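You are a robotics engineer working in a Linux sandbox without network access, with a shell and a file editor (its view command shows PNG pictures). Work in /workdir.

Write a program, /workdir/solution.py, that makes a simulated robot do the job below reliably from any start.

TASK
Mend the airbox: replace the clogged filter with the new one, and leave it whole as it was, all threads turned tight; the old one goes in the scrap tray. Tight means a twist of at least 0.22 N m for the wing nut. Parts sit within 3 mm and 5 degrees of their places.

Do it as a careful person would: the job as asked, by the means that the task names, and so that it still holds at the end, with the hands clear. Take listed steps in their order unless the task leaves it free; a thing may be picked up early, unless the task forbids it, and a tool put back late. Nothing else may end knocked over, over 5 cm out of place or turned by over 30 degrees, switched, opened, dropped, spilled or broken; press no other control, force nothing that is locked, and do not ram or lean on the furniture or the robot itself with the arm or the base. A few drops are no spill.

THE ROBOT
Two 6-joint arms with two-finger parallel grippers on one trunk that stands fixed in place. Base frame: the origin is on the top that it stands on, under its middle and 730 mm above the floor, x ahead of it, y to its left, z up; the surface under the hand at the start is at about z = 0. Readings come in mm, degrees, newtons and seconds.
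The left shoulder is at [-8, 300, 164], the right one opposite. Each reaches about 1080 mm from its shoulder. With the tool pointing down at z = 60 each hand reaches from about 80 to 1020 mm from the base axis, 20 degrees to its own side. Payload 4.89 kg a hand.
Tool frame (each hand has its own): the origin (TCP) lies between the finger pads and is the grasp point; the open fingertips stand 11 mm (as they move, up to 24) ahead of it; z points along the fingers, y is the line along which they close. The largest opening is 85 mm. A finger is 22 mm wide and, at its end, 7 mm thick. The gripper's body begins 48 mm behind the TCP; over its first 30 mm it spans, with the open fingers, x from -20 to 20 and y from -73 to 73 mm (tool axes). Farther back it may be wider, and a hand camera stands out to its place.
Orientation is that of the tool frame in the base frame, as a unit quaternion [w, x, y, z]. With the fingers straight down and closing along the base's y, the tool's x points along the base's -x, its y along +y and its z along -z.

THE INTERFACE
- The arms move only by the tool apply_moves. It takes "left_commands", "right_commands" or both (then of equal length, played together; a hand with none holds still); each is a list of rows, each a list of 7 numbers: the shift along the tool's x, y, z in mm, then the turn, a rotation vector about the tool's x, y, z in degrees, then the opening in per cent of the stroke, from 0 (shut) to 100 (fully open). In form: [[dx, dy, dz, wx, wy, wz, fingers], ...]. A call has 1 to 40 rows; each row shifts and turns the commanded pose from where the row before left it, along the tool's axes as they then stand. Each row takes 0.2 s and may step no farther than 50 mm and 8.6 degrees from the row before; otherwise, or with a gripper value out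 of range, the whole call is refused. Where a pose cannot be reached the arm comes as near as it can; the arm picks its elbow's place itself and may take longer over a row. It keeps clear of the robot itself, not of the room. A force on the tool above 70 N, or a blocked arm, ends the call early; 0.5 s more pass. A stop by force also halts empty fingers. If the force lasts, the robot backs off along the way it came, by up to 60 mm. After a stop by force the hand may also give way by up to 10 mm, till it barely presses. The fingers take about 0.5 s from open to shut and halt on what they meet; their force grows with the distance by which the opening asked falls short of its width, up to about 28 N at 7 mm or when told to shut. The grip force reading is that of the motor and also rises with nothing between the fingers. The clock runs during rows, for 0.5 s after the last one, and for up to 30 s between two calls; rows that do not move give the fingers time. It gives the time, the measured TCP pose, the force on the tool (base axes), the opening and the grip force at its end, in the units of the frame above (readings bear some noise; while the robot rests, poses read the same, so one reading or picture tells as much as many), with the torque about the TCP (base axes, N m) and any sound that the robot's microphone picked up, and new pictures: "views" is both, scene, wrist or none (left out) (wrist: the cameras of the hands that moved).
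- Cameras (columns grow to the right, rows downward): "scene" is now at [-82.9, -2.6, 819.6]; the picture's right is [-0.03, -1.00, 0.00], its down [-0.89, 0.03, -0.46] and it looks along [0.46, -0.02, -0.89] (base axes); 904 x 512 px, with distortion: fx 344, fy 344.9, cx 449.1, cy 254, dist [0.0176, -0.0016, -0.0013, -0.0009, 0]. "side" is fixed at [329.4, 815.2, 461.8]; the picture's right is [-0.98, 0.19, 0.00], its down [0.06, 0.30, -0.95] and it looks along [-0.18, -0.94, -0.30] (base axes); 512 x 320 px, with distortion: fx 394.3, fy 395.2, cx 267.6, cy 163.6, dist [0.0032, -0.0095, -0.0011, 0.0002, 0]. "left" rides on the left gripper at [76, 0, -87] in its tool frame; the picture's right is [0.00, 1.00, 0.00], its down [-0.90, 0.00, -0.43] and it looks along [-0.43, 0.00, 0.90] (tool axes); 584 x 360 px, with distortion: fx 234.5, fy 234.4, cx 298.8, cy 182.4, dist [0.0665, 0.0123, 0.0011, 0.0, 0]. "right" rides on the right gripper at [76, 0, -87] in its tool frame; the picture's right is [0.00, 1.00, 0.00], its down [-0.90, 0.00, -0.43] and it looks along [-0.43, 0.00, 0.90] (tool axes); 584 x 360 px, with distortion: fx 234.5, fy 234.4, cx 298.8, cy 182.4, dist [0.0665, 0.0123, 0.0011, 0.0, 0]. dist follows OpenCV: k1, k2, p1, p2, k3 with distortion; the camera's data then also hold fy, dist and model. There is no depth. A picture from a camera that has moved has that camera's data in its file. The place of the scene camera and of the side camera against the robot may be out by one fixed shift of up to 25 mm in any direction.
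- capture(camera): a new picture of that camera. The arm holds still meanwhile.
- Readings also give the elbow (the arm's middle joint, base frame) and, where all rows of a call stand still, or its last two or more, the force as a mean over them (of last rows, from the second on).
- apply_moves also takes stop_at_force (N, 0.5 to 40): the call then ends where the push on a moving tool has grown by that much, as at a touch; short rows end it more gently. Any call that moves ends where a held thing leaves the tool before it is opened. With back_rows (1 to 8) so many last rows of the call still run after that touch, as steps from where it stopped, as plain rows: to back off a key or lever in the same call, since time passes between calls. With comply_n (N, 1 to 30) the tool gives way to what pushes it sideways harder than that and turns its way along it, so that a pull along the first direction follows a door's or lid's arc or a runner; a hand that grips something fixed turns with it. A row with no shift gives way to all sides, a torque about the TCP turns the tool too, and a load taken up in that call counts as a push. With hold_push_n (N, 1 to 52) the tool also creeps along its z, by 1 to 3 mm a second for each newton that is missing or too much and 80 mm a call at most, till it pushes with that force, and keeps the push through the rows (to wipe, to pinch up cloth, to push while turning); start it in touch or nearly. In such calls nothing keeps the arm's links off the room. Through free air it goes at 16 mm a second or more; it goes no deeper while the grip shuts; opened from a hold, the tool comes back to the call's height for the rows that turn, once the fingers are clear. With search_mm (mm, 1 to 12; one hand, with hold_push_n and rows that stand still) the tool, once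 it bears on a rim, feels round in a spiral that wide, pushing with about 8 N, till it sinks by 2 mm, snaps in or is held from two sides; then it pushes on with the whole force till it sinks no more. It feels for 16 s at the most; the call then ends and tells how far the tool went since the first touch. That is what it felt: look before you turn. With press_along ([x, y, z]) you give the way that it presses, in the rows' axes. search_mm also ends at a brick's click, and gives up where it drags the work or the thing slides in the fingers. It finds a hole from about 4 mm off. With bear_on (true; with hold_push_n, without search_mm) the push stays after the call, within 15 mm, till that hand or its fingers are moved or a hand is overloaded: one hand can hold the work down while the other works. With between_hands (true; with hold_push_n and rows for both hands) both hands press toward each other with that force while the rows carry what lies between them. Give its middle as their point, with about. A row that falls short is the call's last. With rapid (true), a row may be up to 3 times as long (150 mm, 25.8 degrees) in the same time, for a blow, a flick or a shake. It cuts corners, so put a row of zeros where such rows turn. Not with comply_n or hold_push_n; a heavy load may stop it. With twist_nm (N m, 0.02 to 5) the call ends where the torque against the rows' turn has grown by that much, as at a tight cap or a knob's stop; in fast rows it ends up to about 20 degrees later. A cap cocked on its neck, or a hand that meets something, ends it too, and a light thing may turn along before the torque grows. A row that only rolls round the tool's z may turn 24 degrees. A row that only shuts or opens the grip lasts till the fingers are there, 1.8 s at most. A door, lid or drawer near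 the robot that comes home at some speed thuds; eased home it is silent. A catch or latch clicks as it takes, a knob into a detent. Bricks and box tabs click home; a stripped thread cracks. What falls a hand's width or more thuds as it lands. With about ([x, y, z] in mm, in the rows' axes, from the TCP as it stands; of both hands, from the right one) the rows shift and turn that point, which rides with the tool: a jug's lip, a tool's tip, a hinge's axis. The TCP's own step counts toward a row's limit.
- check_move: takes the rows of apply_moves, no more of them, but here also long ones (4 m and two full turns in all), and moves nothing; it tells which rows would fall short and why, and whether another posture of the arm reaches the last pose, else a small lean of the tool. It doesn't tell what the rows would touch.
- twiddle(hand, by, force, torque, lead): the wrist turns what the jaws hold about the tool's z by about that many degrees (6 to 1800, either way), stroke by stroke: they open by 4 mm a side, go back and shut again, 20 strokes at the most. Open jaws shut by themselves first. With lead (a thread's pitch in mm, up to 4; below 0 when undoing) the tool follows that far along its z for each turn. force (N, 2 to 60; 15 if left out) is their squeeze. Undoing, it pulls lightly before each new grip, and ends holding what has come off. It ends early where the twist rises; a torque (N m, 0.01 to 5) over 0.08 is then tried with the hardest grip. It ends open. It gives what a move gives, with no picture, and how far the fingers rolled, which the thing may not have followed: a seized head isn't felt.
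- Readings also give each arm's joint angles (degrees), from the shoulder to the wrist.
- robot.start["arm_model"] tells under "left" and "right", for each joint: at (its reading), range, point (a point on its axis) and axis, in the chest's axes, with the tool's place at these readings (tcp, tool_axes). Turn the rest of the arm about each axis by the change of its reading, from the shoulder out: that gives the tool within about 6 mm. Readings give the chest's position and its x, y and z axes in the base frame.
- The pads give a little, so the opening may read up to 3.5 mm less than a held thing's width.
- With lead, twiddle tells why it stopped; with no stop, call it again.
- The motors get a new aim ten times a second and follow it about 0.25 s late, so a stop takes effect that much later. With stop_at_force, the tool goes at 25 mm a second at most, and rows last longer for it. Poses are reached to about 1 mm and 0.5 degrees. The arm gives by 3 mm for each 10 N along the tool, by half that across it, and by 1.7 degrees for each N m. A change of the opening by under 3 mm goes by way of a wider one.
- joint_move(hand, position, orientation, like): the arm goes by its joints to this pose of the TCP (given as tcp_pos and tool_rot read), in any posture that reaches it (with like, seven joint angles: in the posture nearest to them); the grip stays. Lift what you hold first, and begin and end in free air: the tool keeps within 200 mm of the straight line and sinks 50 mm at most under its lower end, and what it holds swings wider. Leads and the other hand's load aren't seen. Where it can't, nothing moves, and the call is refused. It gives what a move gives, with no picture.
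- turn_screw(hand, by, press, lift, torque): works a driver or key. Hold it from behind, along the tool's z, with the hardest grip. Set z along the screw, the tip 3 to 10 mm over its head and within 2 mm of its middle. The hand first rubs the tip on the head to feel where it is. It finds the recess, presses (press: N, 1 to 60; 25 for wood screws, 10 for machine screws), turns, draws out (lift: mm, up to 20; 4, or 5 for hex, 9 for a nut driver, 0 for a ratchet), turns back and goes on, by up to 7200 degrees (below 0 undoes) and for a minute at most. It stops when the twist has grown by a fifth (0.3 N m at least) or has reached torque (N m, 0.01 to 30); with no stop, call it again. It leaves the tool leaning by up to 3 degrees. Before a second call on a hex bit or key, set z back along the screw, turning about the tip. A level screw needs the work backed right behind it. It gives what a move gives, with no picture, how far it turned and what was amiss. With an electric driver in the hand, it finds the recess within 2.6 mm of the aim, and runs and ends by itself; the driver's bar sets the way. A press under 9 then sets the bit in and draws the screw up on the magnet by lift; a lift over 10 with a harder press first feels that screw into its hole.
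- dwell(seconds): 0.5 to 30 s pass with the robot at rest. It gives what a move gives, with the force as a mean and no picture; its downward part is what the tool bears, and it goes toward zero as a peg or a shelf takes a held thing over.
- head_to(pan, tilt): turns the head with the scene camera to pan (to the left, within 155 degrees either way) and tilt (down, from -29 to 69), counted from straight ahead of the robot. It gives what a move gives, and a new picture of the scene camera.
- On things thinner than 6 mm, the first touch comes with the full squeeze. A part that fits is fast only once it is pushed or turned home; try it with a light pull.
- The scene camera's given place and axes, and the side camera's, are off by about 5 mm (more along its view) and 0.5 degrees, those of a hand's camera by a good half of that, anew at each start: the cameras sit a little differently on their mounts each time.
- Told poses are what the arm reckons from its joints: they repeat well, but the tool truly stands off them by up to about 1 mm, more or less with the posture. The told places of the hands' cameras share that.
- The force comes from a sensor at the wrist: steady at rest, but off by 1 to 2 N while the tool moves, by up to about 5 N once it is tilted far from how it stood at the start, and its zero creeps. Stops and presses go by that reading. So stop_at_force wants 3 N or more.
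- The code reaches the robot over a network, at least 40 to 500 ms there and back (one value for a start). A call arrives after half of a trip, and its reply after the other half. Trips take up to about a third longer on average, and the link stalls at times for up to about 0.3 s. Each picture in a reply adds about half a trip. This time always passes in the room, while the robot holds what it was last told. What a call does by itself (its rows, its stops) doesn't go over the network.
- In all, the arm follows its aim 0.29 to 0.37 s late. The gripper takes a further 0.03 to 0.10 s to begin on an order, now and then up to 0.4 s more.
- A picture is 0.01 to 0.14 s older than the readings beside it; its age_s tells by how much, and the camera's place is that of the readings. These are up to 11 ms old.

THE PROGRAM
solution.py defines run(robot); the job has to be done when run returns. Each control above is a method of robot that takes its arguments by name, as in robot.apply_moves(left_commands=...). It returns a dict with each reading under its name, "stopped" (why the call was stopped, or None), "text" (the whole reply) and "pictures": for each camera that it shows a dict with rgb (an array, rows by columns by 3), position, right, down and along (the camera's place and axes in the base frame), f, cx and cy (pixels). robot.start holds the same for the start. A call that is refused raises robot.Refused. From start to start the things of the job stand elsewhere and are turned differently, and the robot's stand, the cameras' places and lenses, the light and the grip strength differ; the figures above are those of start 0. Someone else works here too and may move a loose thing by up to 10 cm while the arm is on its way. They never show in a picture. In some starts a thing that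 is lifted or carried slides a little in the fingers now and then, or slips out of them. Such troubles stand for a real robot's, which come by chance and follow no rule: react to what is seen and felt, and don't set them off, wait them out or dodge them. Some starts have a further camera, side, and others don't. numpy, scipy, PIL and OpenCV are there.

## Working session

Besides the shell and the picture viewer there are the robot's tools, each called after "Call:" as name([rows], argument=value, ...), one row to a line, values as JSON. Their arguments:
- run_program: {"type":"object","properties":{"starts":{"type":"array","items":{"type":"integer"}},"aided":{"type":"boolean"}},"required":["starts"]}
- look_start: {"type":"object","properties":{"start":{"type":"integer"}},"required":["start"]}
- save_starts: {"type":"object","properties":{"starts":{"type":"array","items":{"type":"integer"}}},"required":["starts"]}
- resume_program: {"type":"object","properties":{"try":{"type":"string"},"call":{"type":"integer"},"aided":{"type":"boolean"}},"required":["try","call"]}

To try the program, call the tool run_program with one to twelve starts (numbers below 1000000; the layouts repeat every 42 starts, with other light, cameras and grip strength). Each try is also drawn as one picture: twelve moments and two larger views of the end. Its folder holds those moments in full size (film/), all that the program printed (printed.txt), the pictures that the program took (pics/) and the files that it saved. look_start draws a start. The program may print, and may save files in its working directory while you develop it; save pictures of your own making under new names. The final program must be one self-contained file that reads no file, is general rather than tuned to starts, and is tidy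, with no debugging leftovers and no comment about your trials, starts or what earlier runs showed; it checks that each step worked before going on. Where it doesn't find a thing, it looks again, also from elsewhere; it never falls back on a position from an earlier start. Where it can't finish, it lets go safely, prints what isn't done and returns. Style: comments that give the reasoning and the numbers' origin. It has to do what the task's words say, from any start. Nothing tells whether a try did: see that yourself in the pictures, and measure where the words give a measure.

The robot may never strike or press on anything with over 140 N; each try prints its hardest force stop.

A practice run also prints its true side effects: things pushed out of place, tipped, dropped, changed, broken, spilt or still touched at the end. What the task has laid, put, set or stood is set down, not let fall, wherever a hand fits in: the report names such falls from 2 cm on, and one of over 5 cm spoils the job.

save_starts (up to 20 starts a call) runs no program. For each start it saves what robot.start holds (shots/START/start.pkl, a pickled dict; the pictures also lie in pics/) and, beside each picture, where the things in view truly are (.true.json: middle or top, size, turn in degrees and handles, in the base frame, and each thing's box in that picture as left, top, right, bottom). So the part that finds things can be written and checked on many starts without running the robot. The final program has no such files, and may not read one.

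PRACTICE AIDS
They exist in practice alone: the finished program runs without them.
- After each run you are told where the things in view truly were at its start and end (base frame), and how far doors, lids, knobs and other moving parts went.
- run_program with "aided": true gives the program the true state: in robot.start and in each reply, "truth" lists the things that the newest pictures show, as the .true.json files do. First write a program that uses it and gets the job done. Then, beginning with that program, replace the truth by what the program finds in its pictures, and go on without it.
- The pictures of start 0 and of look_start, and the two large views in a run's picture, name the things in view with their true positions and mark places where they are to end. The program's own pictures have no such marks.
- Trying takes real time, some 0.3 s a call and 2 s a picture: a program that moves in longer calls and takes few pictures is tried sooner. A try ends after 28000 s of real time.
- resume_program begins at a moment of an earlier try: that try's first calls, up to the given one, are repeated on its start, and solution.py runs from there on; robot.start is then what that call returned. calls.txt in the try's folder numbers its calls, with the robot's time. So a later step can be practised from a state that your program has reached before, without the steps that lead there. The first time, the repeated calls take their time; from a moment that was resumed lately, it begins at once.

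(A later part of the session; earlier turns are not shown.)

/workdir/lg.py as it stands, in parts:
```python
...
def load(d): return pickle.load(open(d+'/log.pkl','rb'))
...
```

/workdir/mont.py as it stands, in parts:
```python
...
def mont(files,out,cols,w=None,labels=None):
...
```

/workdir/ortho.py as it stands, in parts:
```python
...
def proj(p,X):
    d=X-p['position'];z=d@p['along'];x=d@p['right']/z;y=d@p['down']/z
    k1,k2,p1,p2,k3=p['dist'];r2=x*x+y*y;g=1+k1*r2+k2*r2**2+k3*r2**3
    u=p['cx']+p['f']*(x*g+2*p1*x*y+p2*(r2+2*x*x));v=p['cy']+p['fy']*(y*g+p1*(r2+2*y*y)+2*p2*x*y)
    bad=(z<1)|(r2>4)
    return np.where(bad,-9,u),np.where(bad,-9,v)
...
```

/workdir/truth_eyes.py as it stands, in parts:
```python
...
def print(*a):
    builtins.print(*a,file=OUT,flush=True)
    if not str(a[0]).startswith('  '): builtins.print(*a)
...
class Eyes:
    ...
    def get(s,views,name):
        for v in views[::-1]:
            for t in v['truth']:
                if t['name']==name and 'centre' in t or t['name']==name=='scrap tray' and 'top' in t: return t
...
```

```bash
cd /workdir; cat src/f_job.py
```

```text
# ---------------------------------------------------------------------------- the job

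HOVER = 55.0                       # from this far back the hand looks at a part before it takes it
TIGHT = 0.42                       # N m: about twice the 0.22 asked, as the reading is good to 0.05


class Job:
    def __init__(self, robot):
        self.robot = robot
        self.arms = [Arm(robot, side) for side in MIRROR]
        self.arm = self.idle = None
        self.eyes = Eyes(robot)
        self.parts = self.nut, self.cover, self.old, self.new = new_parts()
        self.stud = self.tray = self.leaflet = None
        self.grip = None           # the held part's pose in the tool frame
        self.cover_yaw = 0.0

    def steps(self):
        return [("find the airbox and the tray", self.survey),
                ("take the wing nut off", lambda: self.bring(self.nut, self.set_aside)),
                ("take the cover off", lambda: self.bring(self.cover, self.set_aside)),
                ("put the clogged filter in the tray", lambda: self.bring(self.old, self.scrap)),
                ("fit the new filter", lambda: self.bring(self.new, self.fit)),
                ("fit the cover", lambda: self.bring(self.cover, self.fit)),
                ("screw the wing nut on tight", lambda: self.bring(self.nut, self.screw_on))]

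    # ---- the room

    def obstacles(self, *without):
        found = [balls(MAST), self.idle.as_obstacle()]
        # Which way the airbox's plate and bracket point is not needed: they get room all round.
        found += [drum(upright(self.stud), *size) for size in ((110, 8), (78, 72), (48, 84), (3, STUD_TOP))
                  if "airbox" not in without]
        found += [part.obstacle() for part in self.parts if part.pose and part not in without]
        if "tray" not in without:
            found.append(box(self.tray, TRAY_SIZE))
        if self.leaflet:
            found.append(lectern(self.leaflet))
        return found

    def on_stud(self, part):
        return apart(part.pose.p, self.stud) < 12 and part.pose.p[2] > part.seat_z - 6

    def stack(self):
        return [part for part in self.parts if part.pose and self.on_stud(part)]

    def over_stud(self, z, roll):
        return rolled_to(self.arm.side, at_height(self.stud, z), -UP, roll)

    def survey(self):
        """Both hands look back over the table, each from its own side; then one arm makes way."""
        for arm in sorted(self.arms, key=lambda arm: abs(arm.aim.p[1])):
            others = [balls(MAST)] + [other.as_obstacle() for other in self.arms if other is not arm]
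            lookout = np.array([400.0, -230.0 * MIRROR[arm.side], 480.0])
            for roll in (0.0, 165.0 * MIRROR[arm.side]):
                arm.travel(rolled_to(arm.side, lookout, -UP, roll), others)
        views = [self.eyes.look(arm) for arm in self.arms] + self.eyes.look_from_afar()
        self.stud, self.tray, self.leaflet = self.eyes.survey(views)
        self.arm, self.idle = self.arms if self.tray.p[1] > self.stud[1] else self.arms[::-1]
        for part in (self.nut, self.cover, self.old):
            part.pose = upright(self.stud, part.seat_z)
        self.new.pose = self.eyes.find(self.new, views, self.stud, 400)
        heading = posture(self.idle.side, self.idle.aim).heading
        self.idle.travel(self.idle.folded(heading), [balls(MAST), self.arm.as_obstacle()])
        self.make_way()
        views = []
        for z, roll in ((300, -90), (300, 90), (215, 90), (215, -90)):
            self.arm.travel(self.over_stud(z, roll), self.obstacles())
            views.append(self.eyes.look(self.arm))
        self.stud, yaw = self.eyes.find_stud(views, self.stud)
        for part in (self.nut, self.cover, self.old):
            part.pose = upright(self.stud, part.seat_z, yaw)
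        self.cover_yaw = yaw

    def make_way(self, part=None):
        """Turn the folded arm outward, no farther than the airbox and this part need."""
        idle, sense = self.idle, MIRROR[self.idle.side]
        start = posture(idle.side, idle.aim).heading
        airbox = [drum(upright(self.stud), 135, 330), drum(upright(self.stud), 85, 600)]

        def merit(heading):
            room = idle.clearance(idle.folded(heading), airbox, 0.0) - 4
            if part:
                room = min([room] + [m for m, *_ in self.grasps(part, [idle.as_obstacle(idle.folded(heading))])[:1]])
            return min(room, ROOM + 6) - 0.02 * abs(heading - start)
        best = max([start, *(sense * np.arange(0, -151, -15.0))], key=merit)
        if best != start:
            idle.follow([idle.folded(h) for h in np.linspace(start, best, int(abs(best - start) / 6) + 2)[1:]])

    # ---- taking and carrying

    def bring(self, part, finish):
        """Take the part and finish with it; if that goes wrong, see where it is now and begin anew."""
        for _ in range(7):
            try:
                if part.pose is None:
                    self.search(part)
                self.take(part)
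                return finish(part)
            except Trouble as trouble:
                print(f"{part.name}: {trouble}")
                self.let_go(part)
        raise Trouble(f"the {part.name} could not be handled")

    def let_go(self, part):
        """Get the hand empty and clear. What it still holds is set down, not dropped."""
        arm = self.arm
        if self.grip and arm.width > 1.5:
            try:
                self.lift(part)
                return self.set_aside(part)
            except Trouble:
                if arm.width > 1.5:
                    arm.follow(arm.line(raised(arm.aim, -arm.aim.p[2]), 2.0), stop_at_force=3.0)
        self.grip, arm.load = None, arm.load[:0]
        self.eyes.dev('slip', part, arm)
        arm.set_fingers(min(STROKE, arm.width + 22))
        if arm.aim.p[2] < 230:
            arm.follow(arm.line(backed_off(arm.aim, HOVER), 5.0), stop_at_force=8.0)
        part.pose = None

    def search(self, part):
        """Look for a lost part: under the hand first, then all round the airbox and the tray."""
        arm, views = self.arm, []
        here = arm.aim.p
        stations = [here, *(self.stud + 170 * level(h) for h in range(0, 360, 90)), self.tray.p]
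        arm.opening = STROKE
        for index, station in enumerate(stations):
            for roll in (-90.0, 90.0)[::1 if arm.roll < 0 else -1]:
                path = arm.route(rolled_to(arm.side, at_height(station, 250.0), -UP, roll), self.obstacles())
                if path is not None:
                    arm.go(path)
                    views.append(self.eyes.look(arm))
            part.pose = self.eyes.find(part, views[-4:], station, 250) if views else None
            if part.pose:
                return
        raise Trouble("it is nowhere to be seen")

    def grasps(self, part, obstacles):
        """(merit, pinch, tool pose), the best first: with room, little lean and a slack wrist."""
        arm, found = self.arm, []
        leans = (0, 12, -12, 24, -24) if tilt_of(part.pose) < 8 else (0, 12, -12, 24, -24, 32, -45, -60)
        for pinch in part.pinches:
            for yaw in pinch.yaws:
                for lean in leans:
                    tool = compose(part.pose, pinch_pose(pinch, yaw, lean))
                    joints = posture(arm.side, tool)
                    slant = 180 - tilt_of(tool)
                    if joints and slant < 63 and abs(tool.R[2, 1]) < 0.3 + 0.4 * (part.pose.p[2] > 50):
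                        cost = 0.02 * abs(joints.roll) + 0.15 * (abs(lean) + slant) + 20 * part.pinches.index(pinch)
                        found.append((cost, pinch, tool))
        ranked = []
        for cost, pinch, tool in sorted(found, key=lambda item: item[0]):
            if sum(merit > ROOM + 8 - cost for merit, *_ in ranked) >= 4:
                break
            room = min(arm.clearance(backed_off(tool, d), obstacles, pinch.width + 24) for d in (0, HOVER))
            ranked.append((min(room, ROOM + 8) - cost, pinch, tool))
        return sorted(ranked, key=lambda item: -item[0])

    def take(self, part):
        if part is self.nut and self.on_stud(part) and tilt_of(part.pose) < 10:
            return self.unscrew()
        arm = self.arm
        for _ in range(8):
            self.make_way(part)
            stack = self.stack() if self.on_stud(part) else []
            for _, pinch, tool in self.grasps(part, self.obstacles(part, *stack))[:8]:
                arm.opening = min(STROKE, pinch.width + 24)
                path = arm.route(backed_off(tool, HOVER), self.obstacles(), [tool, raised(tool, 40)])
                if path is not None:
                    break
            else:
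                raise Trouble("there is no way to it")
            arm.go(path)
            if self.has_moved(part):
                continue
            arm.settle(backed_off(tool, 32))
            if arm.feel(tool, 4.0, 5.0) or self.has_moved(part):
                arm.shift(backed_off(tool, HOVER))
                continue
            arm.settle(tool)
            self.close_on(part, pinch)
            self.lift(part)
            return self.regard(part)
        raise Trouble("it does not keep still")

    def lift(self, part):
        """Raise the held part straight up, off the stud if it is over it."""
        foot = self.held_at().p
        rise = (STUD_TOP + 22 if apart(foot, self.stud) < part.radius + 10 else 40) - foot[2]
        if self.arm.feel(raised(self.arm.aim, max(rise, 15.0)), 5.0, 8.0):
            raise Trouble("it is caught")

    def has_moved(self, part):
        """Look whether the part is where the hand is aiming."""
        before = part.pose
        part.pose = self.eyes.find(part, [self.eyes.look(self.arm)], before.p, 130, before)
        if part.pose is None:
            raise Trouble("it is no longer there")
        moved = np.linalg.norm(part.pose.p - before.p) > 2.0 or angle_between(before.R, part.pose.R) > 6
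        if moved: print('MOVED', part.name, np.round(before.p), np.round(part.pose.p))
        return moved

    def close_on(self, part, pinch):
        arm = self.arm
        arm.set_fingers(0.0)
        if abs(arm.width - pinch.width) > 4.0:
            raise Trouble(f"the fingers shut to {arm.width} mm instead of {pinch.width}")
        self.hold(part, compose(inverse(arm.aim), part.pose))
        part.pose = None

    def hold(self, part, grip):
        self.grip, self.arm.load = grip, carried(grip, part.outline())

    def regard(self, part):
        """See how the part sits in the fingers: it may slide at any time."""
        if self.arm.width < 1.5:
            raise Slipped("it is gone from the fingers")
        self.hold(part, self.eyes.in_hand(part, self.arm, self.grip))

    def tool_for(self, place):
        """The tool pose that has the held part at this place."""
        return compose(place, inverse(self.grip))

    def held_at(self):
        return compose(self.arm.pose, self.grip)

    def headings(self, xy, heights, obstacles, wanted=None):
        """(merit, yaw) for standing the held part at xy, the best first."""
        ranked = []
        for yaw in np.arange(0, 360, 30) + (wanted or 0):
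            tools = [self.tool_for(upright(xy, z, yaw)) for z in heights]
            room = min(self.arm.clearance(tool, obstacles, self.arm.width + 22) for tool in tools)
            if room > -ROOM:
                turning = abs(posture(self.arm.side, tools[0]).roll - self.arm.roll)
                ranked.append((min(room, ROOM + 8) - 0.02 * turning + 10 * (yaw == wanted), yaw))
        return sorted(ranked, reverse=True)

    def carry(self, place):
        """Carry the held part there. Only next to the airbox does it go high: it could drop."""
        arm, here = self.arm, self.held_at()
        low, high = sorted((here.p, place.p), key=lambda p: p[2])
        if high[2] - low[2] > 100 and apart(high, low) > 200:
            way = unit(at_height(low - high, 0))
            path = arm.route(self.tool_for(Pose(at_height(high + 140 * way, low[2] + 12), here.R)), self.obstacles())
            arm.go(path or [])
        arm.travel(self.tool_for(place), self.obstacles())

    # ---- putting down

    def stand(self, part, place, over):
        """Set the held part down at `place`, coming from `over` mm above."""
        arm = self.arm
        self.carry(raised(place, over))
        self.regard(part)
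        arm.shift(self.tool_for(raised(place, 18.0)))
        if not arm.feel(self.tool_for(raised(place, -8.0)), 1.0):
            raise Trouble("nothing is under it")
        self.release(part, Pose(at_height(self.held_at().p, place.p[2]), place.R))

    def release(self, part, pose):
        arm = self.arm
        arm.set_fingers(min(STROKE, arm.width + 22))
        self.grip, arm.load, part.pose = None, arm.load[:0], pose
        arm.shift(backed_off(arm.aim, HOVER))

    def can_stand(self, place, over):
        """Whether the arm gets the held part to this place, by way of a point above it."""
        return self.arm.route(self.tool_for(raised(place, over)), self.obstacles(),
                              [self.tool_for(raised(place, -10.0))]) is not None

    def set_aside(self, part):
        """Stand it on free table, near the airbox and well apart from everything."""
        spots = np.array([at_height(self.stud, 0) + r * level(h)
                          for r in range(150, 311, 20) for h in range(0, 360, 10)])
        spots = spots[spots[:, 0] > 90]        # behind the shoulders the cameras have seen little
        obstacles = self.obstacles() + [drum(upright(SHOULDER[side]), 170, 200) for side in MIRROR]
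        free = np.min([obstacle(spots + 10 * UP) for obstacle in obstacles], axis=0) - part.radius
        merit = np.minimum(free, 60) - 0.1 * np.linalg.norm(spots - at_height(self.stud, 0), axis=1)
        merit += 100 * self.eyes.table_share(spots, part.radius + 45)
        if part is self.nut:                   # the best place is kept for the cover
            merit -= 50 * (np.linalg.norm(spots - spots[merit.argmax()], axis=1) < 130)
        for spot in spots[np.argsort(-merit)[:60]]:
            for room, yaw in self.headings(spot, (0, 45), self.obstacles("airbox"))[:1]:
                if room > ROOM and self.can_stand(upright(spot, 0.0, yaw), 35.0):
                    return self.stand(part, upright(spot, 0.0, yaw), 35.0)
        raise Trouble("there is no free place for it")

    def scrap(self, part):
        """Stand it in the tray, a little off the middle if that gives the arm more room."""
        spots = [self.tray.p] + [self.tray.p + 24 * level(h) for h in range(0, 360, 45)]
        options = [(merit - 0.1 * apart(spot, self.tray.p), upright(spot, TRAY_FLOOR, yaw)) for spot in spots
                   for merit, yaw in self.headings(spot, (TRAY_FLOOR, 50), self.obstacles("tray"))[:2]]
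        for _, place in sorted(options, key=lambda option: -option[0]):
            if self.can_stand(place, 44.0):
                return self.stand(part, place, 44.0)
        raise Trouble("the tray is out of reach")

    # ---- the stud

    def fit(self, part):
        """Lower filter or cover over the stud, whose tip has to find a hole with 1 mm of play."""
        arm, meets = self.arm, STUD_TOP - part.roof
        options = self.headings(self.stud, (part.seat_z, STUD_TOP + 22), self.obstacles("airbox", *self.stack()),
                                self.cover_yaw if part is self.cover else None)
        for _, yaw in options:
            if self.can_stand(upright(self.stud, part.seat_z, yaw), STUD_TOP + 22 - part.seat_z):
                break
        else:
            raise Trouble("it cannot be brought over the stud as it is held")

        def at(z):
            return upright(self.stud, z, yaw)
        self.carry(at(STUD_TOP + 22))
        self.regard(part)
        arm.settle(self.tool_for(at(STUD_TOP + 15)))
        arm.feel(self.tool_for(at(meets + 12)), 4.0, 4.0)
        for _ in range(3):
            self.regard(part)
            arm.settle(self.tool_for(at(meets + 8)))
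            if arm.feel(self.tool_for(at(meets - 5)), 0.5):
                arm.follow([], rest=10, hold_push_n=4, search_mm=4, press_along=(-UP @ arm.aim.R).tolist())
                print('SEARCH', part.name, self.held_at().p - at(part.seat_z).p)
            else:
                arm.feel(self.tool_for(at(part.seat_z - 8)), 1.2)
            self.regard(part)
            if self.held_at().p[2] < part.seat_z + 5:
                break
        else:
            raise Trouble("it does not go down on the stud")
        self.release(part, at(part.seat_z))
        if self.has_moved(part):
            raise Trouble("it is not on its seat")

    def half_turn(self, sense, z):
        """Swing the open fingers back round the nut and shut them on its hub. 1 is to undo."""
        arm = self.arm
        arm.set_fingers(47.0)      # the wings need 38 mm
        arm.spin(-90 * sense - arm.roll)
        arm.settle(self.over_stud(z, -90 * sense))
        arm.set_fingers(0.0)

    def is_on_thread(self):
        """Pull 2.5 mm, which is some 5 N if the nut holds; a free nut comes along."""
        arm, before = self.arm, self.arm.pose.p[2]
        arm.shift(raised(arm.aim, 2.5), rest=3)
        held = arm.pose.p[2] - before < 0.9
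        if held:
            arm.shift(raised(arm.aim, -2.0))
        return held

    def unscrew(self):
        """Undo the nut in half turns and lift it off. The hand's turning also shows the stud's axis."""
        arm, nut = self.arm, self.nut
        hub = nut.pinches[0]
        z = nut.pose.p[2] + pinch_pose(hub, 0, 0).p[2]
        roll = posture(arm.side, compose(nut.pose, pinch_pose(hub, 0, 0))).roll
        roll = wrap(roll + 80, 180) - 80
        arm.opening = 47.0
        arm.travel(self.over_stud(z + 30, roll), self.obstacles())
        arm.settle(self.over_stud(z + 25, roll))
        if arm.feel(self.over_stud(z, roll), 4.0, 5.0):
            raise Trouble("the fingers met something on their way down")
        arm.settle(self.over_stud(z, roll))
        arm.set_fingers(0.0)
        middles = []
        for stroke in range(16):
            if abs(arm.width - hub.width) > 2.5:
                raise Trouble(f"the fingers shut to {arm.width} mm instead of {hub.width}")
            start = arm.pose.p
            arm.spin(90 - arm.roll, rest=3)
            if stroke:
                middles.append((start + arm.pose.p) / 2)
                self.stud = np.mean(middles[-5:], axis=0)
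            if not self.is_on_thread():
                arm.spin(75, rise=1.5)         # the thread's last turn still hooks it till then
                if not arm.feel(raised(arm.aim, 10), 1.0, 4.0):
                    break
                arm.spin(-75)
            z = min(z + 0.5, STUD_TOP + 26)
            self.half_turn(1, z)
        else:
            raise Trouble("it does not come off")
        for part in self.stack():
            part.pose = Pose(at_height(self.stud, part.pose.p[2]), part.pose.R)
        self.hold(nut, inverse(pinch_pose(hub, 0, 0)))
        nut.pose = None
        self.regard(nut)
        arm.shift(raised(arm.aim, 16))

    def screw_on(self, nut):
        arm = self.arm
        hub = nut.pinches[0]
        reach = pinch_pose(hub, 0, 0).p[2]
        if tilt_of(compose(pinch_pose(hub, 0, 0), self.grip)) > 8 or abs(arm.width - hub.width) > 2.5:
            self.set_aside(nut)
            raise Trouble("it needs a better grip")
        roll = 90.0
        self.carry(compose(self.over_stud(STUD_TOP + reach + 28, roll), self.grip))
        for _ in range(3):
            arm.spin(roll - arm.roll)
            self.regard(nut)
            over = self.over_stud(STUD_TOP, roll)
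            touch = Pose(over.p - over.R @ self.grip.p, over.R)
            arm.settle(raised(touch, 7))
            if not arm.feel(raised(touch, -6), 0.3):
                raise Trouble("it missed the stud")
            arm.shift(raised(arm.aim, -0.7))   # 2 N, to keep it on the thread's start
            arm.spin(-180, rest=3)
            if self.is_on_thread():
                break
            print('NOT ENGAGED')
            arm.shift(raised(arm.aim, 6))
        else:
            raise Trouble("it does not take the thread")
        self.grip, arm.load = None, arm.load[:0]
        for stroke in range(15):
            self.half_turn(-1, max(STUD_TOP - 0.5 * stroke - 1, COVER_TOP) + reach)
            slack = arm.twist
            if abs(arm.width - hub.width) > 2.5:
                raise Trouble(f"the fingers shut to {arm.width} mm instead of {hub.width}")
            if not arm.spin(-180, step=15, twist_nm=0.12):
                break
        while arm.twist - slack < TIGHT and arm.roll > 6 - ROLL_LIMIT:
            arm.spin(-5, rest=3)
        print('tight', stroke, arm.twist - slack, arm.roll)
        arm.set_fingers(47.0)
        arm.shift(raised(arm.aim, 100))
        nut.pose = upright(self.stud, nut.seat_z)


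def run(robot):
    job = Job(robot)
    steps = job.steps()
    for index, (_, step) in enumerate(steps):
        try:
            step()
        except (Trouble, robot.Refused) as trouble:
            print(f"Stopped: {trouble}. Not done: " + "; ".join(name for name, _ in steps[index:]))
            return
    print("The airbox is mended.")
```

```bash
cd /workdir; cat truth_eyes.py lg.py mont.py ortho.py build.py
```

```text
import pickle,builtins
np.set_printoptions(precision=1,suppress=True,linewidth=200)
OUT=open('out.txt','w')
def print(*a):
    builtins.print(*a,file=OUT,flush=True)
    if not str(a[0]).startswith('  '): builtins.print(*a)
TN={'wing nut':'wing nut','cover':'airbox cover','clogged filter':'clogged filter','new filter':'new filter'}
class Eyes:
    def __init__(s,robot): s.robot=robot;s.log=[('start',robot.start,None)];s.tag='look';globals()['EYES']=s
    def snap(s,cam,arm,tag):
        r=s.robot.capture(camera=cam)
        s.log.append((tag,r,arm and dict(side=arm.side,p=arm.pose.p,R=arm.pose.R,w=arm.width,t=arm.reply['t'])));return r
    def look(s,arm):
        import sys
        return s.snap(arm.side,arm,sys._getframe(1).f_code.co_name if sys._getframe(1).f_code.co_name[0]!='<' else 'survey')
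    def look_from_afar(s): return [s.snap(c,None,'survey') for c in ('scene','side') if c in s.robot.start['pictures']]
    def get(s,views,name):
        for v in views[::-1]:
            for t in v['truth']:
                if t['name']==name and 'centre' in t or t['name']==name=='scrap tray' and 'top' in t: return t
    def survey(s,views):
        c,t,l=[s.get(views,n) for n in ('airbox cover','scrap tray','leaflet')]
        s.table=(-70,630,-700,500) if c['centre'][1]<-50 else (-420,380,-520,680) if c['centre'][1]>50 else (-130,590,-590,590)
        return np.array(c['centre']),upright(t.get('top') or t['centre'],0,t['yaw']),l and upright(l['centre'],0,l['yaw'])
    def find_stud(s,views,stud): return stud,s.get(views,'wing nut')['yaw']
    def table_share(s,P,r):
        a,b,c,d=s.table;return np.clip(np.min([P[:,0]-a,b-P[:,0],P[:,1]-c,d-P[:,1]],axis=0)/r,-1,1)
    def find(s,part,views,near,reach,before=None):
        t=s.get(views,TN[part.name])
        if not t: print('UNSEEN',part.name);return None
        if t['tilt']>4:
            print('TILTED',t)
            if t['tilt']>12:
                import sys
                j=sys._getframe(1).f_locals['self'];a=j.arm;a.opening=85
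                for z in (110,):
                    for roll in (-135,-45,45,135):
                        path=a.route(rolled_to(a.side,at_height(t['centre'],t['centre'][2]+z),-UP,roll),j.obstacles())
                        if path: a.follow(path);s.snap(a.side,a,'tilted '+part.name)
                raise SystemExit
        s.log[-1]=(s.log[-1][0]+' '+part.name,)+s.log[-1][1:]
        if before is None: print('FOUND',part.name,t['centre'],t['tilt'])
        return upright(t['centre'],t['foot_top_z'][0],t['yaw'] if part.name=='wing nut' or not before else heading_of(before.R[:,0]))
    def in_hand(s,part,arm,grip):
        r=s.snap(arm.side,arm,'hand '+part.name);t=s.get([r],TN[part.name])
        if not t: print('UNSEEN in hand',part.name);return grip
        c=(np.array(t['centre'])-arm.pose.p)@arm.pose.R;d=c-(grip.p+grip.R[:,2]*part.height/2)
        print('  hand',part.name,arm.reply['t'],arm.pose.p,d,t['tilt'],arm.width)
        if np.abs(d).max()>1.9 or t['tilt']>5: print('SLID',part.name,arm.reply['t'],d,'tilt',t['tilt'],'w',arm.width);return Pose(grip.p+d,grip.R)
        return grip
    def dev(s,tag,part,arm):
        r=s.snap(arm.side,arm,tag+' '+part.name);print('AT',arm.pose.p,round(heading_of(arm.pose.R[:,0])))
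run_job=run
def run(robot):
    try: run_job(robot)
    except SystemExit: pass
    finally: pickle.dump(EYES.log,open('log.pkl','wb'))
import pickle,sys,glob,numpy as np
from mont import mont
def load(d): return pickle.load(open(d+'/log.pkl','rb'))
if __name__=='__main__':
    L=load(sys.argv[1]);tags=sys.argv[4].split(',') if len(sys.argv)>4 else None
    ims=[];lab=[]
    for tag,r,a in L:
        if tags and not any(t in tag for t in tags): continue
        for k,p in r['pictures'].items(): ims.append(p['rgb']);lab.append(tag)
    mont(ims,'v/a.png',int(sys.argv[2]),int(sys.argv[3]),lab)
import sys
from PIL import Image, ImageDraw
def mont(files,out,cols,w=None,labels=None):
    ims=[Image.open(f).convert('RGB') if isinstance(f,str) else Image.fromarray(f) if hasattr(f,"shape") else f for f in files]
    if w: ims=[i.resize((w,int(i.height*w/i.width)),Image.LANCZOS) for i in ims]
    W=max(i.width for i in ims);H=max(i.height for i in ims)
    rows=(len(ims)+cols-1)//cols
    M=Image.new('RGB',(W*cols,H*rows))
    for k,i in enumerate(ims):
        M.paste(i,((k%cols)*W,(k//cols)*H))
        ImageDraw.Draw(M).text(((k%cols)*W+3,(k//cols)*H+3),labels[k] if labels else (files[k][-34:] if isinstance(files[k],str) else str(k)),fill=(255,255,0))
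    M.save(out)
if __name__=='__main__':
    mont(sys.argv[4:],sys.argv[1],int(sys.argv[2]),int(sys.argv[3]) or None)
import pickle,numpy as np,cv2,sys
from PIL import Image,ImageDraw
from mont import mont
def proj(p,X):
    d=X-p['position'];z=d@p['along'];x=d@p['right']/z;y=d@p['down']/z
    k1,k2,p1,p2,k3=p['dist'];r2=x*x+y*y;g=1+k1*r2+k2*r2**2+k3*r2**3
    u=p['cx']+p['f']*(x*g+2*p1*x*y+p2*(r2+2*x*x));v=p['cy']+p['fy']*(y*g+p1*(r2+2*y*y)+2*p2*x*y)
    bad=(z<1)|(r2>4)
    return np.where(bad,-9,u),np.where(bad,-9,v)
def ortho(p,z=0):
    xs=np.arange(800,-500,-3.);ys=np.arange(950,-950,-3.)
    X=np.stack(np.broadcast_arrays(xs[:,None],ys[None,:],z),-1)
    u,v=proj(p,X)
    im=Image.fromarray(cv2.remap(p['rgb'],u.astype('f4'),v.astype('f4'),cv2.INTER_LINEAR));d=ImageDraw.Draw(im)
    for x in range(-400,801,200): d.line([(0,(800-x)/3),(8,(800-x)/3)],fill='yellow');d.text((9,(800-x)/3-5),str(x),fill='yellow')
    for x in range(-400,801,200):
        for y in range(-800,801,200): d.ellipse([(950-y)/3-1,(800-x)/3-1,(950-y)/3+1,(800-x)/3+1],fill='yellow')
    for y in range(-800,801,200): d.text(((950-y)/3-8,420),str(y),fill='yellow')
    return im
if __name__=='__main__':
    S=[2,12,3,23,17,37]
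    mont([ortho(pickle.load(open(f'shots/{s}/start.pkl','rb'))['pictures']['scene']) for s in S],'v/a.png',3,None,[str(s) for s in S])
import sys,glob
parts=sorted(glob.glob('src/[a-y]_*.py'))
s=''.join(open(p).read() for p in parts)
for extra in sys.argv[1:]: s+='\n\n'+open(extra).read()
open('solution.py','w').write(s)
```

```bash
cd /workdir; ls runs; nproc; free -g; python3 -c "import cv2,numpy,scipy;print(cv2.__version__,numpy.__version__,scipy.__version__)"; cat shots/0/pics/*scene.true.json | head -120; python3 lg.py runs/029_start10 4 480 "start,survey"
```

```text
004_start2
005_start2
006_start2
007_start2
008_start2
009_start2
010_start2
011_start2
012_start2
013_start2
014_start2
015_start12
016_start2
017_start2
018_start2
019_start4
020_start4
021_start4
022_start4
023_start17
023_start3
023_start4
024_start0
024_start1
024_start16
024_start23
024_start26
024_start3
024_start37
024_start38
024_start5
024_start6
024_start7
024_start8
025_start1
025_start23
025_start6
026_start1
026_start23
026_start3
026_start38
027_start1
028_start1
028_start23
028_start3
028_start38
029_start10
029_start11
029_start13
029_start14
029_start15
029_start16
029_start18
029_start19
029_start20
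029_start6
029_start8
029_start9
2
               total        used        free      shared  buff/cache   available
Mem:               3           0           3           0           0           3
Swap:              0           0           0
4.12.0 2.3.5 1.16.1
{"time_s": 0.0, "things": [{"name": "new filter", "centre": [27.0, -222.0, 33.0], "size": [53.0, 56.0, 66.0], "yaw": 158.0, "tilt": 0, "foot_top_z": [0.0, 66.0], "box": [528, 350, 561, 381]}, {"name": "airbox cover", "centre": [130.0, -100.0, 121.0], "size": [86.0, 86.0, 86.0], "yaw": -90.0, "tilt": 0, "foot_top_z": [78.0, 164.0], "box": [468, 287, 512, 335]}, {"name": "wing nut", "centre": [130.0, -100.0, 174.0], "size": [38.0, 14.0, 19.0], "yaw": -90.0, "tilt": 0, "foot_top_z": [164.0, 183.0], "box": [483, 299, 502, 307]}, {"name": "scrap tray", "top": [140.0, 230.0, 4.0], "size": [150.0, 120.0], "yaw": -90.0}, {"name": "leaflet", "centre": [401.0, -71.0, 133.0], "size": [420.0, 193.0, 265.0], "yaw": -101.0, "tilt": 0, "foot_top_z": [0.0, 265.0], "box": [382, 135, 572, 273]}]}
```

View /workdir/v/a.png

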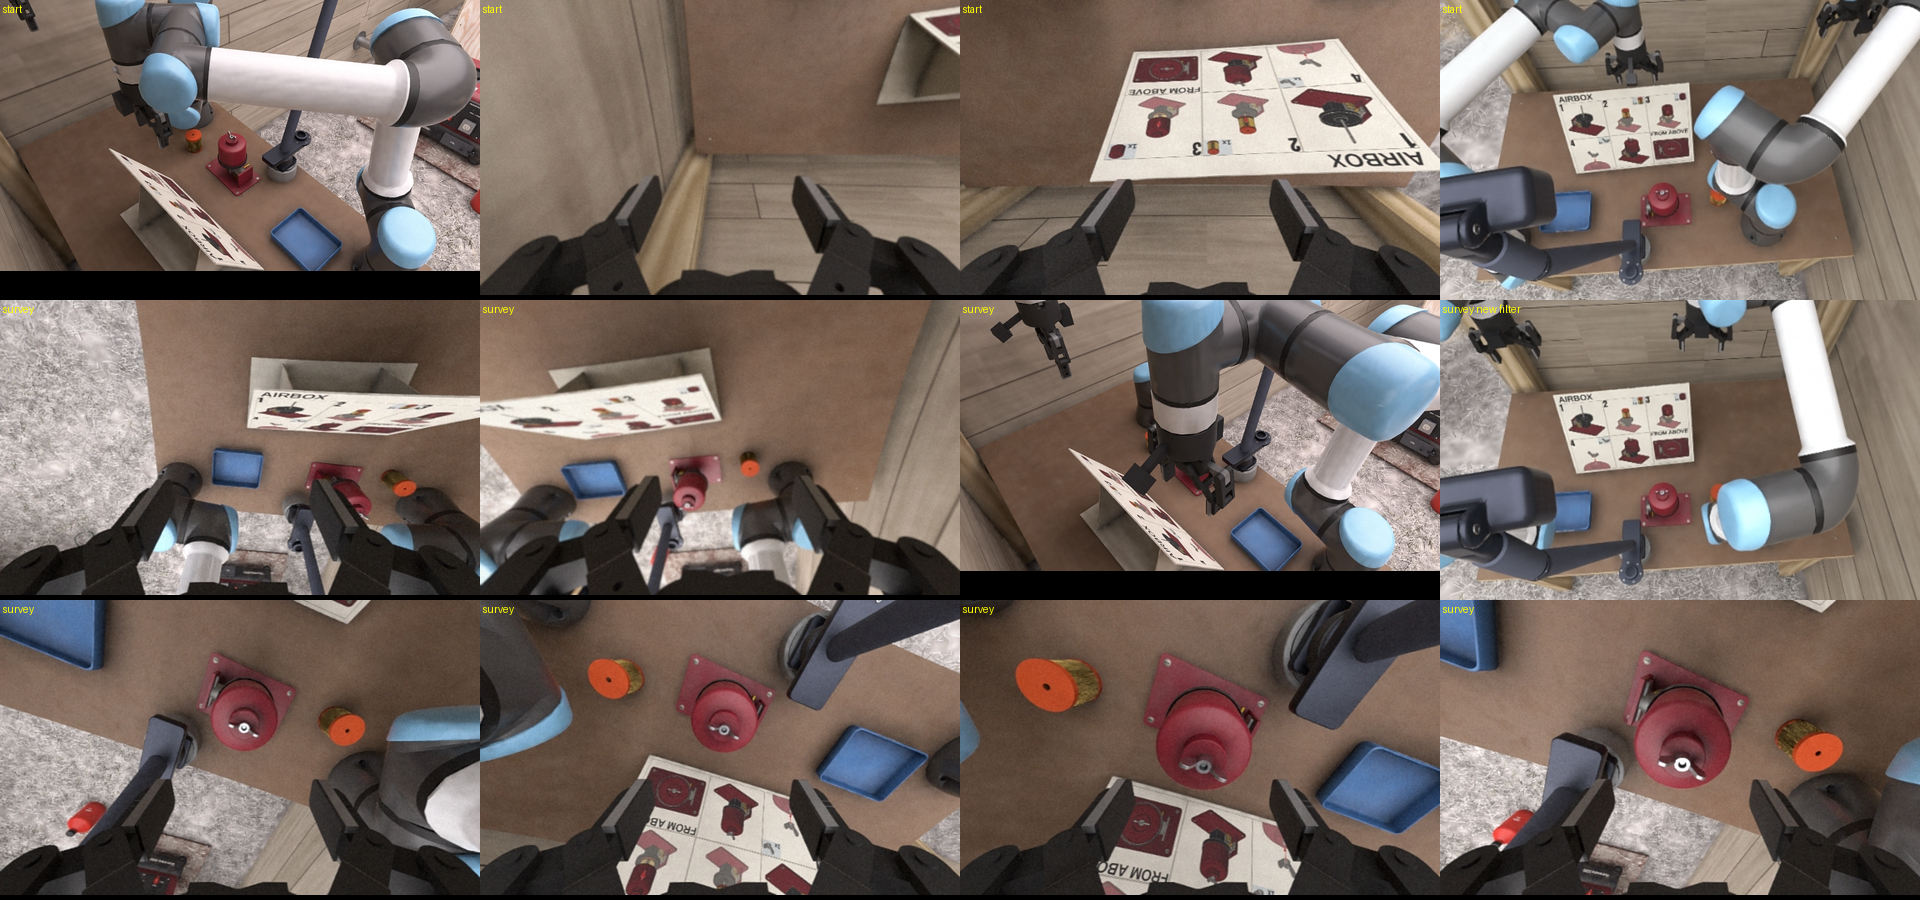

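```bash
cd /workdir; cat > lf.py <<'EOF'
import pickle,numpy as np,cv2,sys
from lg import load
from ortho import proj
from mont import mont
L=load('runs/029_start10')
ims=[]
def lf(r):
    return [t for t in r['truth'] if t['name']=='leaflet']
t=lf(L[0][1])[0];print(t)
a=np.radians(t['yaw']);R=np.array([[np.cos(a),-np.sin(a),0],[np.sin(a),np.cos(a),0],[0,0,1]]);c=np.array([*t['centre'][:2],0])
for tag,r,arm in L[:4]:
    for k,p in r['pictures'].items():
        im=cv2.resize(p['rgb'],None,fx=2,fy=2,interpolation=cv2.INTER_CUBIC)
        def ln(A,B,col):
            X=c+np.linspace(A,B,20)@R.T;u,v=proj(p,X)
            ok=u>-9
            cv2.polylines(im,[np.round(np.c_[u,v][ok]*2+.5).astype('i4')],False,col,1)
        for s in(-1,1):
            ln([s*210,-96.5,0],[s*210,96.5,0],(0,255,0));ln([-210,s*96.5,0],[210,s*96.5,0],(0,255,0))
            ln([s*210,-96.5,0],[s*210,38.5,265],(255,0,255))
        ln([-210,38.5,265],[210,38.5,265],(255,0,255))
        ims.append(im)
mont([ims[i] for i in (0,2,4,5)],'v/a.png',2,960)
EOF
python3 lf.py; cat runs/029_start10/out.txt | head -30
```

```text
{'name': 'leaflet', 'centre': [388.0, 7.0, 133.0], 'size': [420.0, 193.0, 265.0], 'yaw': -87.0, 'tilt': 0, 'foot_top_z': [0.0, 265.0]}
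FOUND new filter [159.0, -280.0, 33.0] 0
  hand wing nut 196.7 [130.7 -99.7 209.1] [0.3 0.7 0.1] 0 12.5
  hand wing nut 201.6 [225.8  64.4  62. ] [-0.1  0.9  0. ] 0 12.5
  hand cover 240.2 [ 130.4 -100.1  287.4] [-0.2  0.4  0.9] 0 37.3
  hand cover 245.5 [ 330.2 -215.9  131.8] [ 0.5 -0.3  0.3] 1 37.3
  hand clogged filter 279.2 [ 130.7 -100.   257. ] [0.2 0.  1.2] 0 55.1
  hand clogged filter 286.8 [156.7 213.2 115.2] [ 1.  -0.   0.4] 0 55.1
  hand new filter 322.9 [ 158.9 -280.4  105.5] [ 0.7 -0.7  0.7] 0 55.4
  hand new filter 327.1 [ 131.3 -100.3  257.5] [ 0.5 -1.2  0.7] 0 55.4
  hand new filter 337.0 [ 131.3 -100.8  182.1] [ 1.  -1.1  0.3] 0 55.4
  hand new filter 353.2 [ 131.  -101.   144.2] [ 1.1 -0.8  0.4] 0 55.4
  hand cover 378.0 [ 330.2 -216.7  136.7] [ 1.5 -0.2  0.2] 0 37.3
  hand cover 383.0 [ 132.6 -100.3  288.5] [ 0.8 -0.1 -0. ] 0 37.3
  hand cover 393.6 [ 132.  -100.3  199.2] [ 1.  -0.3  0.7] 0 37.3
  hand cover 407.7 [ 131.7 -100.4  174.7] [ 0.9 -0.1  0.2] 0 37.3
  hand wing nut 432.8 [226.6  63.2  66.8] [ 1.7 -1.  -0.2] 0 12.5
  hand wing nut 439.1 [ 131.3 -100.8  223.8] [ 1.4  0.2 -0.2] 0 12.5
tight 8 0.45 -84.2
The airbox is mended.
```

View /workdir/v/a.png

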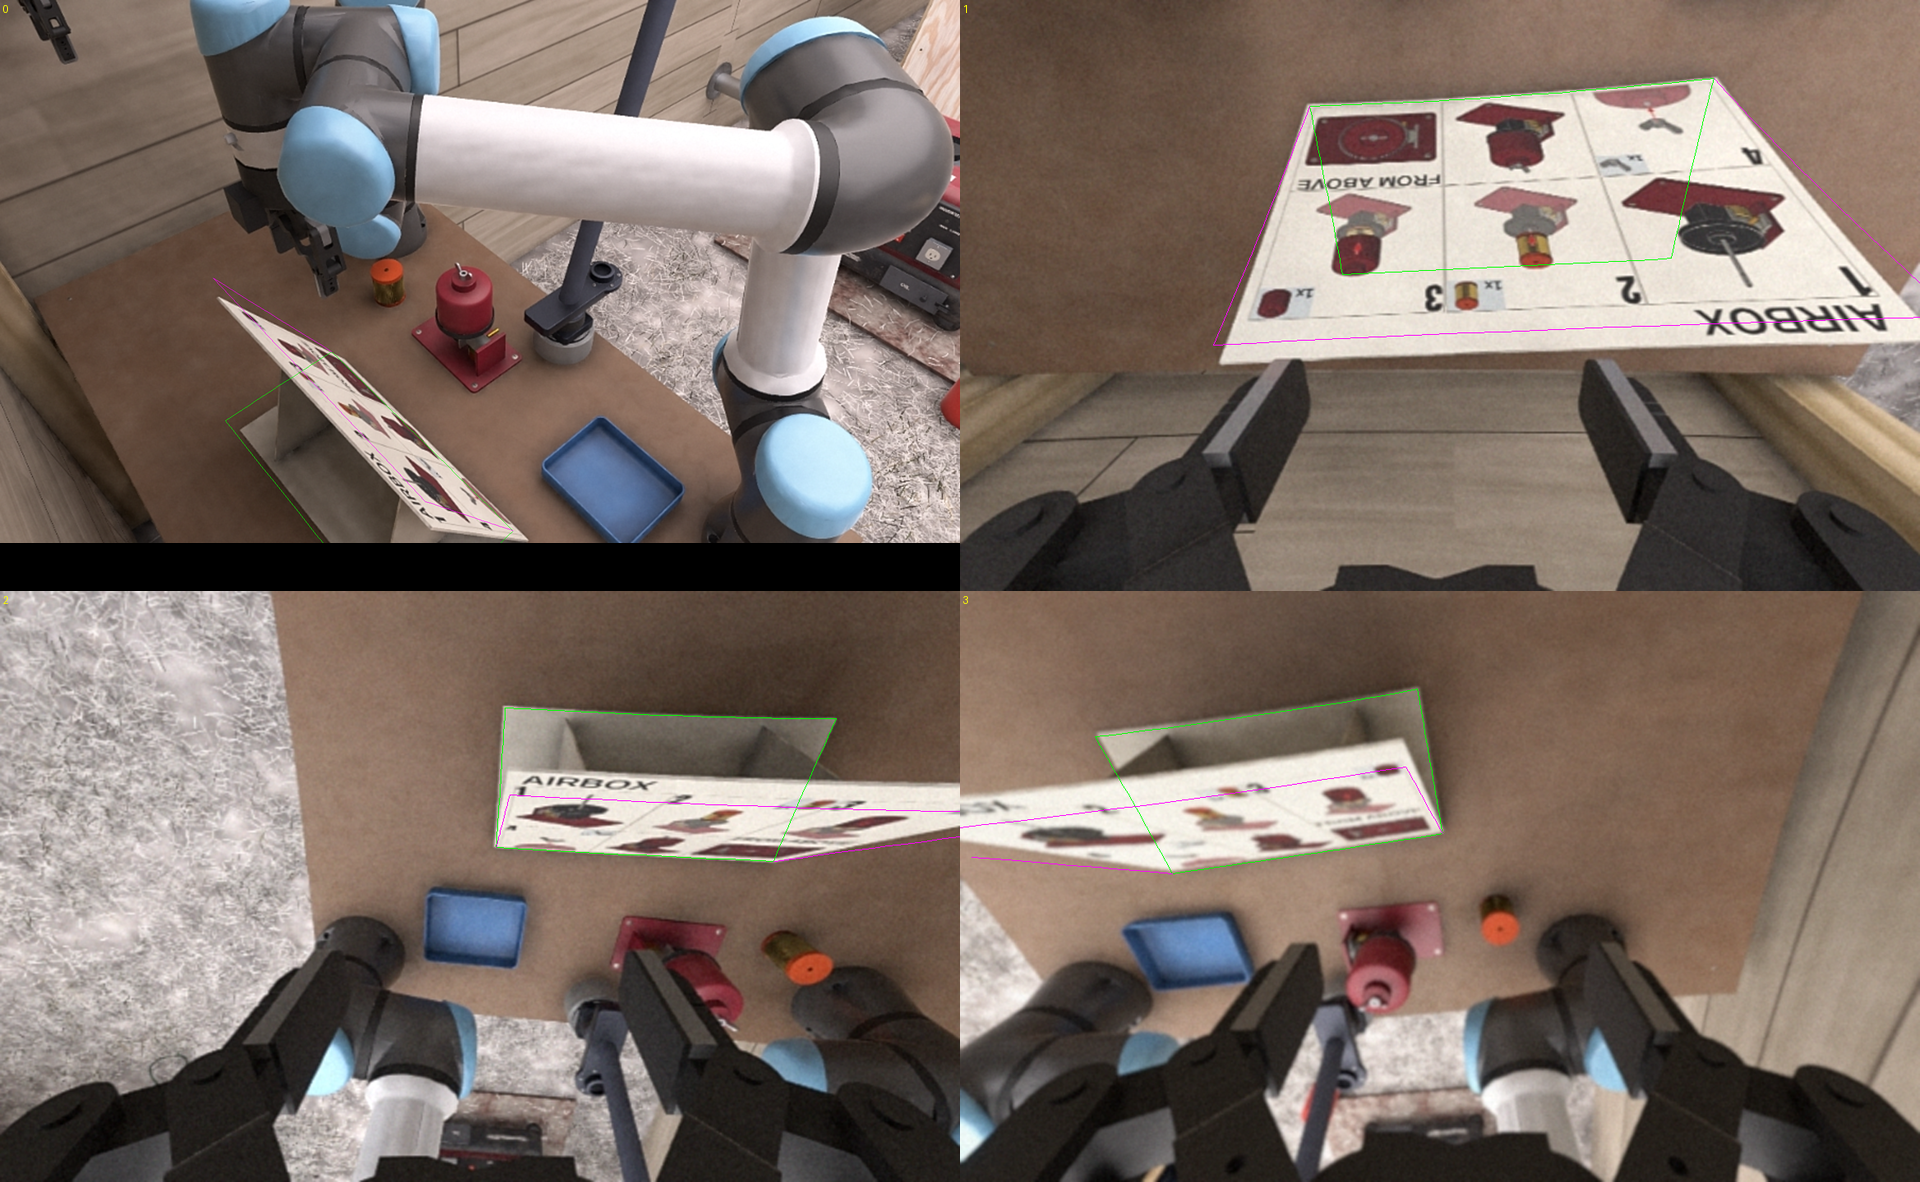

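```bash
cd /workdir; cat > t2.py <<'EOF'
import sys
from lg import load
import numpy as np
for d in sys.argv[1:]:
    print(d)
    for tag,r,a in load(d):
        t=[t for t in r['truth'] if t['name']=='leaflet']
        print('  ',tag,list(r['pictures']),a and (a.get('t'),np.round(a['p'])),[(x['centre'],x['yaw']) for x in t])
EOF
python3 t2.py runs/029_start10 runs/029_start18 | cut -c1-170 | grep -v "\[\]$" | head -50; grep -n "" runs/029_start10/calls.txt | sed -n 1,5p; ls runs/029_start10
```

```text
runs/029_start10
   start ['scene', 'right', 'left', 'side'] None [([388.0, 7.0, 133.0], -87.0)]
   survey ['left'] (37.1, array([ 130., -100.,  300.])) [([388.0, 7.0, 133.0], -87.0)]
   survey ['left'] (44.7, array([ 130., -101.,  300.])) [([388.0, 7.0, 133.0], -87.0)]
   survey ['left'] (46.5, array([ 130., -101.,  215.])) [([388.0, 7.0, 133.0], -87.0)]
   survey ['left'] (54.2, array([ 130., -101.,  214.])) [([388.0, 7.0, 133.0], -87.0)]
   hand wing nut ['left'] (196.7, array([ 131., -100.,  209.])) [([388.0, 7.0, 133.0], -87.0)]
   hand wing nut ['left'] (201.6, array([226.,  64.,  62.])) [([388.0, 7.0, 133.0], -87.0)]
   has_moved cover ['left'] (219.1, array([ 130., -100.,  230.])) [([388.0, 7.0, 133.0], -87.0)]
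   has_moved cover ['left'] (227.4, array([ 130., -100.,  175.])) [([388.0, 7.0, 133.0], -87.0)]
   hand cover ['left'] (240.2, array([ 130., -100.,  287.])) [([388.0, 7.0, 133.0], -87.0)]
   hand cover ['left'] (245.5, array([ 330., -216.,  132.])) [([416.0, 6.0, 133.0], -80.0)]
   has_moved clogged filter ['left'] (258.0, array([ 131., -101.,  199.])) [([425.0, 9.0, 133.0], -78.0)]
   has_moved clogged filter ['left'] (266.2, array([ 131., -100.,  144.])) [([425.0, 9.0, 133.0], -78.0)]
   hand clogged filter ['left'] (279.2, array([ 131., -100.,  257.])) [([425.0, 9.0, 133.0], -78.0)]
   hand clogged filter ['left'] (286.8, array([157., 213., 115.])) [([425.0, 9.0, 133.0], -78.0)]
   has_moved new filter ['left'] (304.9, array([ 159., -281.,  121.])) [([425.0, 9.0, 133.0], -78.0)]
   has_moved new filter ['left'] (313.1, array([ 159., -281.,   66.])) [([425.0, 9.0, 133.0], -78.0)]
   hand new filter ['left'] (322.9, array([ 159., -280.,  106.])) [([425.0, 9.0, 133.0], -78.0)]
   hand new filter ['left'] (327.1, array([ 131., -100.,  258.])) [([425.0, 9.0, 133.0], -78.0)]
   hand new filter ['left'] (337.0, array([ 131., -101.,  182.])) [([425.0, 9.0, 133.0], -78.0)]
   hand new filter ['left'] (353.2, array([ 131., -101.,  144.])) [([425.0, 9.0, 133.0], -78.0)]
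   has_moved new filter ['left'] (356.7, array([ 131., -101.,  200.])) [([425.0, 9.0, 133.0], -78.0)]
   has_moved cover ['left'] (360.0, array([ 331., -217.,  152.])) [([425.0, 9.0, 133.0], -78.0)]
   has_moved cover ['left'] (368.2, array([ 330., -217.,   97.])) [([425.0, 9.0, 133.0], -78.0)]
   hand cover ['left'] (378.0, array([ 330., -217.,  137.])) [([425.0, 9.0, 133.0], -78.0)]
   hand cover ['left'] (383.0, array([ 133., -100.,  288.])) [([425.0, 9.0, 133.0], -78.0)]
   hand cover ['left'] (393.6, array([ 132., -100.,  199.])) [([425.0, 9.0, 133.0], -78.0)]
   hand cover ['left'] (407.7, array([ 132., -100.,  175.])) [([425.0, 9.0, 133.0], -78.0)]
   has_moved cover ['left'] (411.1, array([ 132., -101.,  230.])) [([425.0, 9.0, 133.0], -78.0)]
   has_moved wing nut ['left'] (414.9, array([227.,  63.,  82.])) [([425.0, 9.0, 133.0], -78.0)]
   has_moved wing nut ['left'] (423.1, array([227.,  63.,  27.])) [([425.0, 9.0, 133.0], -78.0)]
   hand wing nut ['left'] (432.8, array([227.,  63.,  67.])) [([425.0, 9.0, 133.0], -78.0)]
   hand wing nut ['left'] (439.1, array([ 131., -101.,  224.])) [([425.0, 9.0, 133.0], -78.0)]
runs/029_start18
   start ['scene', 'right', 'left', 'side'] None [([340.0, 12.0, 133.0], -92.0)]
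   survey ['left'] (37.2, array([ 130., -100.,  300.])) [([340.0, 12.0, 133.0], -92.0)]
   survey ['left'] (44.8, array([ 130., -100.,  299.])) [([340.0, 12.0, 133.0], -92.0)]
   survey ['left'] (46.6, array([ 130., -100.,  215.])) [([340.0, 12.0, 133.0], -92.0)]
   survey ['left'] (54.2, array([ 130., -100.,  214.])) [([340.0, 12.0, 133.0], -92.0)]
   hand wing nut ['left'] (186.9, array([ 130., -100.,  209.])) [([340.0, 12.0, 133.0], -92.0)]
   hand wing nut ['left'] (191.8, array([225.,  65.,  61.])) [([340.0, 12.0, 133.0], -92.0)]
   has_moved cover ['left'] (211.8, array([ 131., -100.,  230.])) [([346.0, 13.0, 133.0], -94.0)]
   has_moved cover ['left'] (220.0, array([ 130., -100.,  174.])) [([346.0, 13.0, 133.0], -94.0)]
   hand cover ['left'] (232.9, array([ 130., -100.,  287.])) [([346.0, 13.0, 133.0], -94.0)]
   hand cover ['left'] (238.1, array([ 330., -214.,  131.])) [([409.0, 4.0, 133.0], -78.0)]
   has_moved clogged filter ['left'] (250.8, array([ 130., -100.,  198.])) [([418.0, 8.0, 133.0], -76.0)]
   has_moved clogged filter ['left'] (259.0, array([ 130., -100.,  144.])) [([418.0, 8.0, 133.0], -76.0)]
   hand clogged filter ['left'] (271.7, array([130., -99., 256.])) [([418.0, 8.0, 133.0], -76.0)]
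   hand clogged filter ['left'] (279.5, array([139., 207., 114.])) [([418.0, 8.0, 133.0], -76.0)]
1:1 0.1 s check_move
2:2 3.6 s apply_moves
3:3 3.8 s check_move
4:4 10.5 s apply_moves
5:5 10.7 s check_move
calls.txt
film
film.png
log.pkl
out.txt
pics
printed.txt
solution.py
```

```bash
cd /workdir
cat > t3.py <<'EOF'
import sys,glob,numpy as np,cv2
from lg import load
from mont import mont
tag0=sys.argv[1];x0,y0,x1,y1=map(int,sys.argv[2].split(','));cols=int(sys.argv[3]);w=int(sys.argv[4]);n=int(sys.argv[5])
ims=[];lab=[]
for d in sorted(glob.glob('runs/029*')):
    k=0
    for i,(tag,r,a) in enumerate(load(d)):
        if tag==tag0:
            k+=1
            if str(k) in sys.argv[6].split(','):
                p=list(r['pictures'].values())[0];ims.append(p['rgb'][y0:y1,x0:x1]);lab.append(f"{d[-7:]} {i} w{a['w']} z{a['p'][2]:.0f}")
mont(ims[:n],'v/a.png',cols,w,lab)
EOF
python3 t3.py "hand wing nut" 249,160,349,280 8 240 24 2,4
```

```text
(no output)
```

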